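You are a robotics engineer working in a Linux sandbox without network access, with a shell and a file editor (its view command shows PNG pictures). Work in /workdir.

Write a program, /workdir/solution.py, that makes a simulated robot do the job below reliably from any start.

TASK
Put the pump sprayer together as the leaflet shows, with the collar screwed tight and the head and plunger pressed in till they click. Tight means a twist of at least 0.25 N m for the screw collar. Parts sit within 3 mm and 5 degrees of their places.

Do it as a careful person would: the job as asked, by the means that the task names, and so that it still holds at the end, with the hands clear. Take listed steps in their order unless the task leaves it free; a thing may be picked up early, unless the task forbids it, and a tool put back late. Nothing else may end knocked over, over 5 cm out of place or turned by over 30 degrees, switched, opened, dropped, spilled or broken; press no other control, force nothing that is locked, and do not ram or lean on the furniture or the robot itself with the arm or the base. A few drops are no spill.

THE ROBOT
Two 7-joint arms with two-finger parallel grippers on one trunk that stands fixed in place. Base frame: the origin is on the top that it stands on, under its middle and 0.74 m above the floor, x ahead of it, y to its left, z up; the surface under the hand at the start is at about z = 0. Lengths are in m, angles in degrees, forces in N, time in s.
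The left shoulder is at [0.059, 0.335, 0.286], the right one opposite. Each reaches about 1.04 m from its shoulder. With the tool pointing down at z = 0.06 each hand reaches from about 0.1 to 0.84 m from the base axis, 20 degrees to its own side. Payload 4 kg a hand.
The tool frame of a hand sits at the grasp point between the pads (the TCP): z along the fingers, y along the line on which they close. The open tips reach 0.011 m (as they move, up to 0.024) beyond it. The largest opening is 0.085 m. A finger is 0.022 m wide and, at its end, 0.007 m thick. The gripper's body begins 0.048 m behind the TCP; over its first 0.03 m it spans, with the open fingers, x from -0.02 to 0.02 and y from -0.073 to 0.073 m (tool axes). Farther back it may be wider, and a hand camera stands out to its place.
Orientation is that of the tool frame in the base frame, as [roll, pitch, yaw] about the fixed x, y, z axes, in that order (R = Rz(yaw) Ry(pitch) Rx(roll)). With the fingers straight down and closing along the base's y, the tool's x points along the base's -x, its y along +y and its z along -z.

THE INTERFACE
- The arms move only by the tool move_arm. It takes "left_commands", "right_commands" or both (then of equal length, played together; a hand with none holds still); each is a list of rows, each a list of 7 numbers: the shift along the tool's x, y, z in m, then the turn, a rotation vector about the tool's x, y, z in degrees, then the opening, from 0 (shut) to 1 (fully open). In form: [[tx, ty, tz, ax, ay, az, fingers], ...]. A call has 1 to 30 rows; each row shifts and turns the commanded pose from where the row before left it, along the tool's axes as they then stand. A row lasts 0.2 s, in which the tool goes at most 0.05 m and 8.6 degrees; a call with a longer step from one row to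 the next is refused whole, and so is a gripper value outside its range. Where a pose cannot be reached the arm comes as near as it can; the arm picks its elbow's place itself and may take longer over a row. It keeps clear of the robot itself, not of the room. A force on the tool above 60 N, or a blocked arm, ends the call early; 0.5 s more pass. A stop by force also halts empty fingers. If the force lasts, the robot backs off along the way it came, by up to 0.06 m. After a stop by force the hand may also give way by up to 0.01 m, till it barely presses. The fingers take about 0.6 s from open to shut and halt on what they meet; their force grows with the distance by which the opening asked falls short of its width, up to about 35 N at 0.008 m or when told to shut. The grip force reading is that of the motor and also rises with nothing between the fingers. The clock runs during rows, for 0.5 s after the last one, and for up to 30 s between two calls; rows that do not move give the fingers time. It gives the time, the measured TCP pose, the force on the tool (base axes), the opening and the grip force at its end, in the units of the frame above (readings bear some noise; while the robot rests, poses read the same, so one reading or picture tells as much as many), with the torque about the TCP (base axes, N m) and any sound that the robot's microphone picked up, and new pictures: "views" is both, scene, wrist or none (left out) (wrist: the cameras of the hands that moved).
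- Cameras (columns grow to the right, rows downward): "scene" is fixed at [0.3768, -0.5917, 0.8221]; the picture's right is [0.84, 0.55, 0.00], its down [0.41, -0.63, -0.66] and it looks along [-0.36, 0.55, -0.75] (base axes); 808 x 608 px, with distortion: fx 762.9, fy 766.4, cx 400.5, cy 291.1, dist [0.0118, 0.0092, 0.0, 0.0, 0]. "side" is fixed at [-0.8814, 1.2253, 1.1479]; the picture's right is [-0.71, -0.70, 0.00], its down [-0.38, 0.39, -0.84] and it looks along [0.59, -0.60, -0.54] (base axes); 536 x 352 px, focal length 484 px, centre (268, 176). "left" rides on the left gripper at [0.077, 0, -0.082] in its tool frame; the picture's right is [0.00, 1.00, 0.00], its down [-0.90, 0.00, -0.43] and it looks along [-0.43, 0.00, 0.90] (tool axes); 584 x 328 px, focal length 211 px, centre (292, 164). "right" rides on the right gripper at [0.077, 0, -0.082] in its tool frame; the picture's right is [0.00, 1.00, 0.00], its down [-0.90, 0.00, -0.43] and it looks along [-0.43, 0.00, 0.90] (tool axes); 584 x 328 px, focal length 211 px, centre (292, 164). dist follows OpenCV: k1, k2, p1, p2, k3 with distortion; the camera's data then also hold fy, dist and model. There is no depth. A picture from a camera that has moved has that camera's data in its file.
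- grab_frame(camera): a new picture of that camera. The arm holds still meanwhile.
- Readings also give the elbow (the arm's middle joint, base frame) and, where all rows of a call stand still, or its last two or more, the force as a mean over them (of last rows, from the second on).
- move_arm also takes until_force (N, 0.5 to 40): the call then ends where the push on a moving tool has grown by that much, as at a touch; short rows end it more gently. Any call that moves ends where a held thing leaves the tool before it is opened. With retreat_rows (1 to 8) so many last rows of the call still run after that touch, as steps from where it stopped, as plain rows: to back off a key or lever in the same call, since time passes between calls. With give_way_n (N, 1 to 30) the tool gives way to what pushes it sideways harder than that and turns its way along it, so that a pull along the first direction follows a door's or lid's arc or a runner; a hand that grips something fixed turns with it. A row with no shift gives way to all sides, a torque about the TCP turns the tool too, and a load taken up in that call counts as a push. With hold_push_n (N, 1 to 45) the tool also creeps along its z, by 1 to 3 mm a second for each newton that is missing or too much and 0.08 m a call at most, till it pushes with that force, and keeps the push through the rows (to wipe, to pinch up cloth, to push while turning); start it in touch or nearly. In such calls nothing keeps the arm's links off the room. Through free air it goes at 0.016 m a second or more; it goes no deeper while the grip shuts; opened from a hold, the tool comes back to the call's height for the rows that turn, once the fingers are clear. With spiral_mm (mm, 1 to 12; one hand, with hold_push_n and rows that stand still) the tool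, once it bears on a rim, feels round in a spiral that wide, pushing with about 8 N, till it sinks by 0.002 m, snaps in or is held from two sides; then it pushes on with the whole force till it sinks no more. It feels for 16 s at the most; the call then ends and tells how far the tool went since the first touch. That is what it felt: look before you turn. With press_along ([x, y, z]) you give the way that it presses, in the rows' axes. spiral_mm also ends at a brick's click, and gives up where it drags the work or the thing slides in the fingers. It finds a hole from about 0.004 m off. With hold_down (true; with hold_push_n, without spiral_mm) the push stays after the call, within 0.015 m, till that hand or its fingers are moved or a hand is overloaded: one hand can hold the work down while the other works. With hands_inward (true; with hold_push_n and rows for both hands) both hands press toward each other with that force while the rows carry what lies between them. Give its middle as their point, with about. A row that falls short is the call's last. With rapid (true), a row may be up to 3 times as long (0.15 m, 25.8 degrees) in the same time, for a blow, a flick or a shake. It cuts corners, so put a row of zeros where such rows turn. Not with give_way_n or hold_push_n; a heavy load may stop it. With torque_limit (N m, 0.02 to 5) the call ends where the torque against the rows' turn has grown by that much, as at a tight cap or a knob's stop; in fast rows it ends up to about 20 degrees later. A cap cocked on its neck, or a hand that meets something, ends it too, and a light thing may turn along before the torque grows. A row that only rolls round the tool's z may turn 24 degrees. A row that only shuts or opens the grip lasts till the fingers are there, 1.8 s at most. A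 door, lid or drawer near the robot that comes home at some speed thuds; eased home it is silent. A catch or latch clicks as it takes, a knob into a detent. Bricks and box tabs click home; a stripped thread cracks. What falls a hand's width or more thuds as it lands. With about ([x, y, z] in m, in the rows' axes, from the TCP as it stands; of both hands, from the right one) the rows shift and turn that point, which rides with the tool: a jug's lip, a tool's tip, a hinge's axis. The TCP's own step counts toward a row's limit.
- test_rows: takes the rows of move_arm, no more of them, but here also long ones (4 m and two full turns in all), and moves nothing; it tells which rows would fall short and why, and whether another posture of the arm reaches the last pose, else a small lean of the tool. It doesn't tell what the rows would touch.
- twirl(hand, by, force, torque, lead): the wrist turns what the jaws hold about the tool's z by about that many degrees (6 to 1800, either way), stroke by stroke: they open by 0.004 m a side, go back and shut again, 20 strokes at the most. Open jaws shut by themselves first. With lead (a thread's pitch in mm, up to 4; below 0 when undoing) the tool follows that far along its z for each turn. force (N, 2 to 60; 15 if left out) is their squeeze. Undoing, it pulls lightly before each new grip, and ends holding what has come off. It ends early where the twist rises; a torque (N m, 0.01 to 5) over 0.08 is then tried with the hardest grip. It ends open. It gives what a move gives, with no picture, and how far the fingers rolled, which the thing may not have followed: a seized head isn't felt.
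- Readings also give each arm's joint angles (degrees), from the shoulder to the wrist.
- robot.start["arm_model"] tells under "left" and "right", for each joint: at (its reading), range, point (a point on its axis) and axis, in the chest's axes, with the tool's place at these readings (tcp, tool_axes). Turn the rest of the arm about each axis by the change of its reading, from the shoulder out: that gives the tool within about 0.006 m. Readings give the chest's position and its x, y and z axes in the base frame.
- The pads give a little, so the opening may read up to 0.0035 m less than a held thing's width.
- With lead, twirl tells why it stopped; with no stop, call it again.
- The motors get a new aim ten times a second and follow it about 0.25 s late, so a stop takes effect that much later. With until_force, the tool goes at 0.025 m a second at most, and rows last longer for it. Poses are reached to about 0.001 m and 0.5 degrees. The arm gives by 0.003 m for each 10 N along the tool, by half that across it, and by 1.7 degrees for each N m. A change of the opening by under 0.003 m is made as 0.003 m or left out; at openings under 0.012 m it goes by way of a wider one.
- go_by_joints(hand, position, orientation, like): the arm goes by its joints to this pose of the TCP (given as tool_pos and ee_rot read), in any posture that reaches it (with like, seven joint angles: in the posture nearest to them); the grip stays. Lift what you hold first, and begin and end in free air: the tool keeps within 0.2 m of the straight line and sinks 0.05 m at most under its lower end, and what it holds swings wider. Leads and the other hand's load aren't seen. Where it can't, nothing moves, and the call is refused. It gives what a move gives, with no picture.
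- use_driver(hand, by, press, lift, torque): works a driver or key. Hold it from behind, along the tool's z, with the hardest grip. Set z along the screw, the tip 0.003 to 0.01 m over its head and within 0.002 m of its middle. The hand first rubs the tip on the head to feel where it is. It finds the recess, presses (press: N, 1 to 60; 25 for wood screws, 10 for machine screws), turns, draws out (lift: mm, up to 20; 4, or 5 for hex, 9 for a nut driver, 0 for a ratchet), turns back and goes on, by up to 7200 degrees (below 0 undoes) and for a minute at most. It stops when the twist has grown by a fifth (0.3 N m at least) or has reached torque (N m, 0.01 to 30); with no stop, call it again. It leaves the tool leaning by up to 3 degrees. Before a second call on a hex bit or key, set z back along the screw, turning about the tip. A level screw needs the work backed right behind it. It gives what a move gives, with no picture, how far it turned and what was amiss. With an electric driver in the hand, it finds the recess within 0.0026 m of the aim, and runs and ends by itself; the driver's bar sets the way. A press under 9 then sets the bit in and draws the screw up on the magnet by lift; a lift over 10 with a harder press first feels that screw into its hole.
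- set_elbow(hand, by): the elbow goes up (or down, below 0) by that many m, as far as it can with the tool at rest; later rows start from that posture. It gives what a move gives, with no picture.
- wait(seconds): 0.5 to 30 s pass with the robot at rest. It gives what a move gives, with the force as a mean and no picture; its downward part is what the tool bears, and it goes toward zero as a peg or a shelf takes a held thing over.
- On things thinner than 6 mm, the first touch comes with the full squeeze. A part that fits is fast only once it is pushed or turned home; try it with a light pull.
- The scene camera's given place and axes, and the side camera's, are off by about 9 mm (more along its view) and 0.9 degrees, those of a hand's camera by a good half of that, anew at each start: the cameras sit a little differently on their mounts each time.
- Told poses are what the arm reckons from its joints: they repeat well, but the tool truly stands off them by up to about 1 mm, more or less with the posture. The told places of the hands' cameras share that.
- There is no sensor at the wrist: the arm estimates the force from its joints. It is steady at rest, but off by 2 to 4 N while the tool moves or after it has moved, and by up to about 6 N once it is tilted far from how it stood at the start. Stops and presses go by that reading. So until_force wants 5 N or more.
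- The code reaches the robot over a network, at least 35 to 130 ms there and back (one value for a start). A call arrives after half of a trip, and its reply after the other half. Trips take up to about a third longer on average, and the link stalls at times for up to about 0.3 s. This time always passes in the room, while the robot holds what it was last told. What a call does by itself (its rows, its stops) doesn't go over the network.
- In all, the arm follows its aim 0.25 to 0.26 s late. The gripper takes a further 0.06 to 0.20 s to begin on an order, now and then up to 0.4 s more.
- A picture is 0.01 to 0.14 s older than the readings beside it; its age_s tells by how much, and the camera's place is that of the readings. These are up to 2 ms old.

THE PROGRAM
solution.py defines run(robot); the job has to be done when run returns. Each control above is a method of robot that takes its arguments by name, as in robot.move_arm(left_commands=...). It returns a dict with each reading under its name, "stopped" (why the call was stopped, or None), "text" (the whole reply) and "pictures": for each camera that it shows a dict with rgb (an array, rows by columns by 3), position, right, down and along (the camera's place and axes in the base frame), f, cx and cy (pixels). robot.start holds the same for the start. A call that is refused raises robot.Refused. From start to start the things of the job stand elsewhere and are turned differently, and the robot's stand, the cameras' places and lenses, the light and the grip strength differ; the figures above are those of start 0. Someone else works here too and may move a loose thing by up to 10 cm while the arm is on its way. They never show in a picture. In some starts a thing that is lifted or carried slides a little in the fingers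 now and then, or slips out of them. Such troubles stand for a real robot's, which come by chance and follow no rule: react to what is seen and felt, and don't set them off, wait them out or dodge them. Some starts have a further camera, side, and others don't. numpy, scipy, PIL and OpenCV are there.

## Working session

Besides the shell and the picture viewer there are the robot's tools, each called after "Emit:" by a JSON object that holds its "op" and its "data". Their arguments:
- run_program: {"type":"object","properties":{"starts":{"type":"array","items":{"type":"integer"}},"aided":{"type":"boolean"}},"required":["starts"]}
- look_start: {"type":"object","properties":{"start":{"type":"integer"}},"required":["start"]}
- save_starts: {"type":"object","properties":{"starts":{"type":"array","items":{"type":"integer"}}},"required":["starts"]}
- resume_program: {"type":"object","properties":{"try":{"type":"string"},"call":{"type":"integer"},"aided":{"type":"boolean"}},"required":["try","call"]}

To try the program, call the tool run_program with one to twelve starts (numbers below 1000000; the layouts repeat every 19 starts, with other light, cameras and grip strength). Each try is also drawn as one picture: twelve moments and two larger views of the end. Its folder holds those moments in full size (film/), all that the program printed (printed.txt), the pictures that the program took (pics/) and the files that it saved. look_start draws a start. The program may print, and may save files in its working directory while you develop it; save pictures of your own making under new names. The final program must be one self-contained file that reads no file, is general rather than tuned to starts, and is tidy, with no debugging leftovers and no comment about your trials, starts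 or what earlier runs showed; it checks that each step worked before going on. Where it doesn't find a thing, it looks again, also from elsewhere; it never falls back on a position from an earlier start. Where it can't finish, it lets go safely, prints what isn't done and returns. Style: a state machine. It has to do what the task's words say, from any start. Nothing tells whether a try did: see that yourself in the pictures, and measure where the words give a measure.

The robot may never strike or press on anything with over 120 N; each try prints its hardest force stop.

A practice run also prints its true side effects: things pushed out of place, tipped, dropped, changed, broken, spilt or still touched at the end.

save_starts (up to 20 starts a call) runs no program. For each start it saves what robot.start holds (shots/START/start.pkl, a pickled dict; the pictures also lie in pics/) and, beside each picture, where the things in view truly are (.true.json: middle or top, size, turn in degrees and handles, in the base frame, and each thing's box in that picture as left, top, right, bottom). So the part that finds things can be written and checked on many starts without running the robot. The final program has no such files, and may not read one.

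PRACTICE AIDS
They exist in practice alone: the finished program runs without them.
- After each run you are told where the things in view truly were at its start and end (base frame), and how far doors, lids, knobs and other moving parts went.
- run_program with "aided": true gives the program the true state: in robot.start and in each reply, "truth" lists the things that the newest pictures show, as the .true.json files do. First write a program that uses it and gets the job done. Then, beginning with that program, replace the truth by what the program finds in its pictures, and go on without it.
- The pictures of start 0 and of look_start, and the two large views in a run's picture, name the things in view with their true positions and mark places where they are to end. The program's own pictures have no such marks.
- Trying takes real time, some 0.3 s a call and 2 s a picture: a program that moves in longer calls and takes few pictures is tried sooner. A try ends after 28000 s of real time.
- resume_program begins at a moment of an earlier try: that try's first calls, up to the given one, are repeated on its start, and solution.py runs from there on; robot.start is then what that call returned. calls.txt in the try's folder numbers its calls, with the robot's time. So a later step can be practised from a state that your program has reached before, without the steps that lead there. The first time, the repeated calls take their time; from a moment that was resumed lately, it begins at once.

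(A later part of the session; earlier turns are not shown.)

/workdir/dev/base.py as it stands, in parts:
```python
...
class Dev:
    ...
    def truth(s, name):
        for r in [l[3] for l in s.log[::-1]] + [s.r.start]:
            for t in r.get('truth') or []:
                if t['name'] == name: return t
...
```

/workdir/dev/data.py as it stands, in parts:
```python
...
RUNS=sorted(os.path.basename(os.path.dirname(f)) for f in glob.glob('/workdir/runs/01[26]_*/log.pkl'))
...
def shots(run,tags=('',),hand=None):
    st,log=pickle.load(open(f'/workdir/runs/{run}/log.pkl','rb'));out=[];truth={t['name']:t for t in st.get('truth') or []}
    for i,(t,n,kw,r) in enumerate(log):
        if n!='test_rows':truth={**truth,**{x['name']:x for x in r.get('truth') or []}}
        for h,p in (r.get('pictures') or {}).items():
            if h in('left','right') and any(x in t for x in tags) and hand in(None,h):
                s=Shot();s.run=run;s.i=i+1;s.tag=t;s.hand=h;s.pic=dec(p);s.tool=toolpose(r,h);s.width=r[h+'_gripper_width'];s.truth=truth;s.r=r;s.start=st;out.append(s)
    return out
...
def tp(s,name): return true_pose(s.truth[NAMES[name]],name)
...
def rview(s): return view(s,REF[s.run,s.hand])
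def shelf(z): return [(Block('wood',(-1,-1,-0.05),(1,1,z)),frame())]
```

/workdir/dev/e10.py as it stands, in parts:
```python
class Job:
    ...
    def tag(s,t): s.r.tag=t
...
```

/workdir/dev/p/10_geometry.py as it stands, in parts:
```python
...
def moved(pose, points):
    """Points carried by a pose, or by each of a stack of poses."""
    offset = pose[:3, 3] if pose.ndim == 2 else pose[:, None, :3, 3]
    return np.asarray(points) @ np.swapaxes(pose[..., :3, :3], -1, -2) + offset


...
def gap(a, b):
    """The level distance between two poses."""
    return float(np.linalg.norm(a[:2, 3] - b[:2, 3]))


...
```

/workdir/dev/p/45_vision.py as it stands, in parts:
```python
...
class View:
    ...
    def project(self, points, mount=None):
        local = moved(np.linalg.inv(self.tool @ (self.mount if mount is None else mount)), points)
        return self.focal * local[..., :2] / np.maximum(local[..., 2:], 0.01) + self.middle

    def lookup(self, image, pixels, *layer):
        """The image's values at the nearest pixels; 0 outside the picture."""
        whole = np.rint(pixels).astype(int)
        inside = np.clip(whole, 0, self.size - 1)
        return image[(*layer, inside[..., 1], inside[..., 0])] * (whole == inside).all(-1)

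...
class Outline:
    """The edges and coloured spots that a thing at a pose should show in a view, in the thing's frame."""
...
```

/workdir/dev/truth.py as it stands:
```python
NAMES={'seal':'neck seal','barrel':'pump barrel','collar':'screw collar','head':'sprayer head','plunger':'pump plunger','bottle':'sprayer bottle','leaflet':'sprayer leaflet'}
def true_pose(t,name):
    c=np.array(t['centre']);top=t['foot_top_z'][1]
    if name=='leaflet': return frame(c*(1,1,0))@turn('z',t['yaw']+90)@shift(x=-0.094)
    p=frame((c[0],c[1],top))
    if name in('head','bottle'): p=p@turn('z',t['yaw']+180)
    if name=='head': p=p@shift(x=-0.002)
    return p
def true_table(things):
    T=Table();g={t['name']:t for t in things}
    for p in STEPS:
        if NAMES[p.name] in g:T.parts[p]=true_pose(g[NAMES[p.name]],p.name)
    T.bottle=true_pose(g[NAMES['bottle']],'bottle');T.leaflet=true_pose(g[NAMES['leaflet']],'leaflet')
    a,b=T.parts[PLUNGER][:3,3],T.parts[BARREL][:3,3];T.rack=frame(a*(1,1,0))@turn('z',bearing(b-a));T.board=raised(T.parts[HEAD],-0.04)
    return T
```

```bash
cd /workdir; cat > /tmp/wb.py <<'E'
exec(open('/workdir/dev/data.py').read())
def cast(rgb):
    rgb=rgb.reshape(-1,3).astype(float);lo=rgb.min(1);ok=rgb.max(1)<250
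    br=rgb[ok&(lo>=np.percentile(lo[ok],95))].mean(0);return np.log(br[[0,2]]/br[1]),br[1]
for run in RUNS:
    o=[]
    for h in('right','left'):
        S=shots(run,('overview','cal'),h)
        if not S:continue
        C=[cast(s.pic['rgb']) for s in S[:4]]
        tb=[np.median(s.pic['rgb'][:200].reshape(-1,3),0) for s in S[:1]]
        o.append(' '.join('%5.2f %5.2f %3.0f|'%(*c[0],c[1]) for c in C[:3])+str(tb[0]))
    print(run[9:].ljust(3),'   '.join(o))
E
python /tmp/wb.py
```

```text
0    0.06 -0.01 227|  0.05 -0.04 229|  0.06 -0.04 226|[150. 160. 181.]
1    0.10 -0.07 193|  0.10 -0.07 190|  0.11 -0.08 214|[110. 117. 131.]    0.14 -0.10 204|  0.14 -0.10 200|  0.14 -0.10 206|[126. 129. 139.]
11   0.07 -0.07 188|  0.07 -0.07 188|  0.07 -0.07 188|[103. 114. 126.]    0.10 -0.07 196|  0.10 -0.07 177|  0.11 -0.08 175|[104. 110. 121.]
12   0.05 -0.01 219|  0.06 -0.04 223|  0.05 -0.04 231|[144. 160. 182.]    0.05 -0.02 233|  0.05 -0.02 228|  0.05 -0.03 217|[133. 147. 166.]
13   0.09 -0.06 209|  0.10 -0.08 216|  0.10 -0.08 198|[123. 129. 142.]    0.08 -0.07 219|  0.08 -0.07 222|  0.09 -0.08 217|[136. 145. 158.]
2    0.08 -0.07 219|  0.06 -0.06 215|  0.06 -0.06 220|[121. 125. 136.]    0.02 -0.05 230|  0.04 -0.05 239|  0.04 -0.05 235|[134. 143. 158.]
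3    0.01  0.01 207|  0.01  0.00 214|  0.01 -0.00 232|[107. 126. 153.]    0.08 -0.04 222|  0.08 -0.04 211|  0.08 -0.05 209|[137. 148. 168.]
4    0.06 -0.00 218|  0.06 -0.01 228|  0.07 -0.01 223|[130. 140. 164.]    0.04 -0.02 235|  0.04 -0.02 235|  0.06 -0.02 224|[141. 151. 173.]
6    0.05 -0.01 161|  0.05 -0.02 153|  0.06 -0.02 169|[ 86.  97. 117.]    0.05 -0.01 176|  0.04 -0.01 178|  0.05 -0.01 193|[ 92. 104. 124.]
7    0.11 -0.04 194|  0.11 -0.05 212|  0.11 -0.06 200|[112. 118. 136.]    0.07 -0.00 175|  0.07 -0.00 179|  0.08 -0.01 173|[ 99. 108. 129.]
8    0.09 -0.04 212|  0.09 -0.06 209|  0.09 -0.06 221|[141. 150. 166.]    0.10 -0.06 218|  0.12 -0.07 213|  0.11 -0.07 217|[133. 134. 145.]
9    0.06  0.01 197|  0.05  0.01 190|  0.05  0.00 198|[103. 115. 139.]    0.11 -0.02 206|  0.12 -0.02 218|  0.12 -0.03 209|[130. 136. 158.]
15   0.06 -0.01 223|  0.07 -0.02 225|  0.07 -0.02 227|[132. 146. 170.]    0.05 -0.04 223|  0.06 -0.04 215|  0.06 -0.05 217|[122. 136. 151.]
16   0.05 -0.01 192|  0.05 -0.01 194|  0.06 -0.02 182|[103. 116. 139.]    0.10 -0.05 217|  0.10 -0.05 215|  0.11 -0.05 204|[128. 135. 150.]
17   0.12 -0.06 206|  0.12 -0.06 194|  0.13 -0.07 207|[120. 125. 140.]    0.10 -0.06 208|  0.11 -0.06 209|  0.11 -0.06 184|[116. 122. 137.]
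18   0.10 -0.06 191|  0.10 -0.07 208|  0.10 -0.07 181|[107. 114. 128.]    0.04 -0.04 206|  0.04 -0.04 209|  0.05 -0.05 205|[113. 127. 145.]
19   0.10 -0.05 179|  0.10 -0.06 184|  0.10 -0.06 194|[102. 107. 119.]    0.11 -0.08 195|  0.11 -0.08 172|  0.12 -0.09 162|[110. 115. 125.]
24   0.06  0.01 181|  0.06  0.00 181|  0.06  0.00 171|[ 98. 111. 135.]   -0.08  0.08 175| -0.08  0.08 187| -0.07  0.08 173|[ 77. 101. 133.]
26   0.07  0.02 201|  0.06  0.01 197|  0.07  0.01 210|[107. 120. 148.]
27   0.06 -0.04 197|  0.06 -0.05 211|  0.06 -0.05 199|[104. 116. 135.]    0.07 -0.05 220|  0.07 -0.05 213|  0.07 -0.06 210|[120. 132. 149.]
30   0.06 -0.02 191|  0.06 -0.02 206|  0.07 -0.03 214|[100. 112. 132.]
33   0.06  0.03 227|  0.06  0.03 219|  0.05  0.03 201|[129. 145. 180.]    0.02  0.04 223|  0.02  0.04 206|  0.03  0.04 218|[120. 138. 169.]
46   0.06  0.01 224|  0.06  0.01 214|  0.06  0.00 226|[133. 146. 175.]
49   0.07 -0.02 212|  0.07 -0.03 227|  0.08 -0.03 218|[117. 128. 149.]    0.08 -0.03 212|  0.08 -0.03 194|  0.09 -0.03 204|[119. 129. 149.]
```

```bash
cd /workdir; cat > /tmp/wb2.py <<'E'
exec(open('/workdir/dev/data.py').read())
def gains(rgb):
    rgb=rgb.reshape(-1,3).astype(float);ok=rgb[rgb.max(1)<250];lo=ok.min(1)
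    br=ok[lo>=np.percentile(lo,95)].mean(0);return br.mean()/br
from collections import defaultdict
D=defaultdict(list)
for run in RUNS:
    for h in('right','left'):
        S=shots(run,('overview','cal',':hover',':last',':inspect'),h)
        if not S:continue
        g=gains(S[0].pic['rgb'])
        for s in S:
            v=rview(s);rgb=(s.pic['rgb']*g).astype(np.float32)
            red, green, blue = np.log(cv2.GaussianBlur(rgb, (0, 0), 0.7) + 8).transpose(2, 0, 1)
            hue=np.degrees(np.arctan2(green - blue, red - green));ch=np.hypot(green - blue, red - green);li=rgb.mean(2) / np.median(rgb[:len(rgb) * 2 // 3].mean(2))
            kind='far' if ':' not in s.tag else s.tag.split(':')[1]
            names=[n for n in SHAPES if n=='bottle' and run in run and h=='right' or n!='bottle' and gap(tp(s,n),tp(s,'bottle'))>0.03] if kind=='far' else [s.tag.split(':')[0]]
            for n in names:
                if s.truth[NAMES[n]]['tilt']>3:continue
                o=Outline(v,SHAPES[n],tp(s,n),shelf(0.129) if n in('barrel','plunger') or kind=='inspect' else [])
                for k,(c,p) in enumerate(o.spots):
                    if len(p)>5:
                        px=v.project(moved(o.pose,p));D[n,k,c,kind].append([np.median(v.lookup(im,px)) for im in(hue,ch,li)])
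            if kind=='far':D['table',0,'','far'].append([np.median(im[:100]) for im in(hue,ch,li)])
for k in sorted(D):
    a=np.array(D[k]);print(str(k).ljust(40),len(a),'hue',np.percentile(a[:,0],(2,50,98)).round(0),'ch',np.percentile(a[:,1],(2,50,98)).round(2),'li',np.percentile(a[:,2],(2,50,98)).round(2))
E
python /tmp/wb2.py
```

```text
('barrel', 0, 'grey', 'far')             52 hue [-120. -105.  -35.] ch [0.03 0.06 0.08] li [0.85 1.02 1.17]
('barrel', 0, 'grey', 'hover')           22 hue [-114. -100.  -27.] ch [0.03 0.04 0.05] li [0.94 1.1  1.16]
('barrel', 0, 'grey', 'inspect')         19 hue [-126. -122.  -97.] ch [0.04 0.07 0.08] li [0.99 1.09 1.24]
('barrel', 0, 'grey', 'last')            22 hue [-114. -103.  -25.] ch [0.03 0.05 0.06] li [0.68 0.84 0.96]
('barrel', 1, 'grey', 'far')             71 hue [33. 45. 93.] ch [0.08 0.18 0.99] li [0.62 0.87 1.43]
('barrel', 1, 'grey', 'hover')           22 hue [32. 41. 48.] ch [0.09 0.14 0.25] li [0.73 0.93 1.1 ]
('barrel', 1, 'grey', 'inspect')         19 hue [-127.  -45.  -13.] ch [0.03 0.06 0.13] li [0.81 1.09 1.18]
('barrel', 1, 'grey', 'last')            22 hue [13. 39. 48.] ch [0.06 0.15 0.29] li [0.57 0.75 0.91]
('bottle', 0, 'white', 'far')            168 hue [-174. -159.  170.] ch [0.03 0.04 0.09] li [1.54 1.82 2.02]
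('bottle', 1, 'white', 'far')            168 hue [-174. -158.  170.] ch [0.01 0.03 0.08] li [1.48 1.63 1.91]
('collar', 0, 'dark', 'far')             268 hue [-127. -117.  -82.] ch [0.07 0.12 0.17] li [0.41 0.54 0.61]
('collar', 0, 'dark', 'hover')           22 hue [-126. -117.  -59.] ch [0.06 0.09 0.14] li [0.5  0.53 0.61]
('collar', 0, 'dark', 'inspect')         19 hue [-124. -105.  -22.] ch [0.04 0.05 0.08] li [0.54 0.57 0.62]
('collar', 0, 'dark', 'last')            20 hue [-126. -116.  -60.] ch [0.06 0.09 0.11] li [0.39 0.45 0.52]
('collar', 1, 'dark', 'far')             251 hue [-121. -107.  -37.] ch [0.03 0.06 0.08] li [0.55 0.62 0.67]
('collar', 1, 'dark', 'hover')           22 hue [-121. -105.  -35.] ch [0.05 0.06 0.09] li [0.52 0.56 0.67]
('collar', 1, 'dark', 'inspect')         19 hue [-122. -105.  -33.] ch [0.05 0.06 0.1 ] li [0.42 0.46 0.5 ]
('collar', 1, 'dark', 'last')            20 hue [-117. -104.  -31.] ch [0.04 0.05 0.08] li [0.43 0.51 0.61]
('head', 0, 'green', 'far')              174 hue [101. 114. 119.] ch [0.5  0.57 0.63] li [0.57 0.96 1.1 ]
('head', 0, 'green', 'hover')            20 hue [112. 117. 120.] ch [0.65 0.69 0.72] li [0.87 0.91 0.93]
('head', 0, 'green', 'inspect')          17 hue [113. 120. 122.] ch [0.6  0.66 0.7 ] li [0.82 0.85 0.91]
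('head', 0, 'green', 'last')             20 hue [113. 117. 120.] ch [0.58 0.61 0.65] li [0.71 0.75 0.78]
('head', 1, 'green', 'far')              122 hue [115. 119. 122.] ch [0.56 0.64 0.69] li [0.77 0.95 1.02]
('head', 1, 'green', 'hover')            20 hue [113. 118. 120.] ch [0.69 0.74 0.77] li [0.92 0.94 0.97]
('head', 1, 'green', 'inspect')          17 hue [113. 118. 121.] ch [0.68 0.71 0.75] li [0.93 0.98 1.  ]
('head', 1, 'green', 'last')             20 hue [112. 118. 120.] ch [0.7  0.76 0.78] li [0.89 0.92 0.93]
('head', 2, 'dark', 'far')               143 hue [-128.  113.  146.] ch [0.03 0.06 0.19] li [0.52 0.6  0.68]
('head', 2, 'dark', 'hover')             20 hue [-123. -106.  -42.] ch [0.04 0.06 0.09] li [0.53 0.55 0.57]
('head', 2, 'dark', 'inspect')           17 hue [-122. -107.  -33.] ch [0.04 0.06 0.09] li [0.53 0.55 0.58]
('head', 2, 'dark', 'last')              20 hue [-126. -108.  -46.] ch [0.04 0.06 0.09] li [0.45 0.48 0.5 ]
('head', 3, 'green', 'far')              165 hue [111. 116. 120.] ch [0.52 0.6  0.67] li [0.78 0.87 0.95]
('head', 3, 'green', 'hover')            20 hue [118. 124. 130.] ch [0.41 0.5  0.59] li [0.85 0.91 0.97]
('head', 3, 'green', 'inspect')          17 hue [110. 116. 120.] ch [0.45 0.52 0.62] li [0.87 0.91 0.99]
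('head', 3, 'green', 'last')             20 hue [118. 126. 135.] ch [0.34 0.42 0.5 ] li [0.86 0.91 1.  ]
('head', 4, 'yellow', 'far')             192 hue [74. 76. 79.] ch [0.68 0.8  0.91] li [0.91 1.05 1.18]
('head', 4, 'yellow', 'hover')           20 hue [59. 71. 74.] ch [0.21 0.4  0.6 ] li [0.74 0.84 0.9 ]
('head', 4, 'yellow', 'inspect')         17 hue [59. 64. 67.] ch [0.39 0.44 0.56] li [0.76 0.81 0.86]
('head', 4, 'yellow', 'last')            20 hue [12. 62. 69.] ch [0.1  0.26 0.4 ] li [0.83 0.92 1.01]
('plunger', 0, 'yellow', 'far')          149 hue [80. 83. 92.] ch [0.6  1.03 1.22] li [0.82 1.27 1.38]
('plunger', 0, 'yellow', 'hover')        19 hue [82. 83. 88.] ch [0.65 1.01 1.09] li [1.25 1.34 1.4 ]
('plunger', 0, 'yellow', 'inspect')      17 hue [82. 83. 87.] ch [0.69 1.   1.1 ] li [1.18 1.25 1.27]
('plunger', 0, 'yellow', 'last')         19 hue [80. 81. 82.] ch [0.98 1.03 1.06] li [1.04 1.1  1.16]
('plunger', 1, 'dark', 'far')            85 hue [27. 50. 69.] ch [0.13 0.25 0.95] li [0.12 0.21 0.39]
('plunger', 2, 'grey', 'inspect')        1 hue [118. 118. 118.] ch [0.74 0.74 0.74] li [0.53 0.53 0.53]
('seal', 0, 'red', 'far')                161 hue [-7.  0.  5.] ch [0.56 0.69 0.82] li [0.59 0.8  0.9 ]
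('seal', 0, 'red', 'hover')              29 hue [-3.  4.  6.] ch [0.69 0.8  0.87] li [0.66 0.79 0.89]
('seal', 0, 'red', 'inspect')            19 hue [1. 5. 8.] ch [0.36 0.67 0.83] li [0.83 0.89 0.96]
('seal', 0, 'red', 'last')               26 hue [2. 5. 7.] ch [0.77 0.84 0.89] li [0.46 0.64 0.8 ]
('seal', 1, 'red', 'last')               1 hue [5. 5. 5.] ch [0.88 0.88 0.88] li [0.29 0.29 0.29]
('table', 0, '', 'far')                  288 hue [-131. -127.   42.] ch [0.07 0.23 0.27] li [0.98 1.01 1.06]
```

```bash
cd /workdir; ls v | head -40; cat rect_leaf.py | head -30
```

```text
a.png
b.png
barrel.png
collar.png
head.png
leaf.png
leaf2.png
m.png
o1.txt
o2.txt
plunger.png
sc0.png
sc12.png
sc18.png
sc6.png
tmp.png
import cv2,numpy as np
im=cv2.imread('shots/11/pics/000_scene.png')
c=im[0:400,130:520]
cv2.imwrite('v/leaf.png',cv2.resize(c,None,fx=3.5,fy=3.5,interpolation=cv2.INTER_CUBIC))
im=cv2.imread('shots/0/pics/000_right.png')
cv2.imwrite('v/leaf2.png',cv2.resize(im[::-1,::-1][40:300,120:584],None,fx=3.5,fy=3.5,interpolation=cv2.INTER_CUBIC))
```

```bash
cd /workdir; python - <<'E'
import cv2
im=cv2.imread('shots/11/pics/000_scene.png')
c=im[0:400,130:520]
cv2.imwrite('v/a.png',cv2.resize(c,None,fx=2.5,fy=2.5,interpolation=cv2.INTER_CUBIC))
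E
```

```text
(no output)
```

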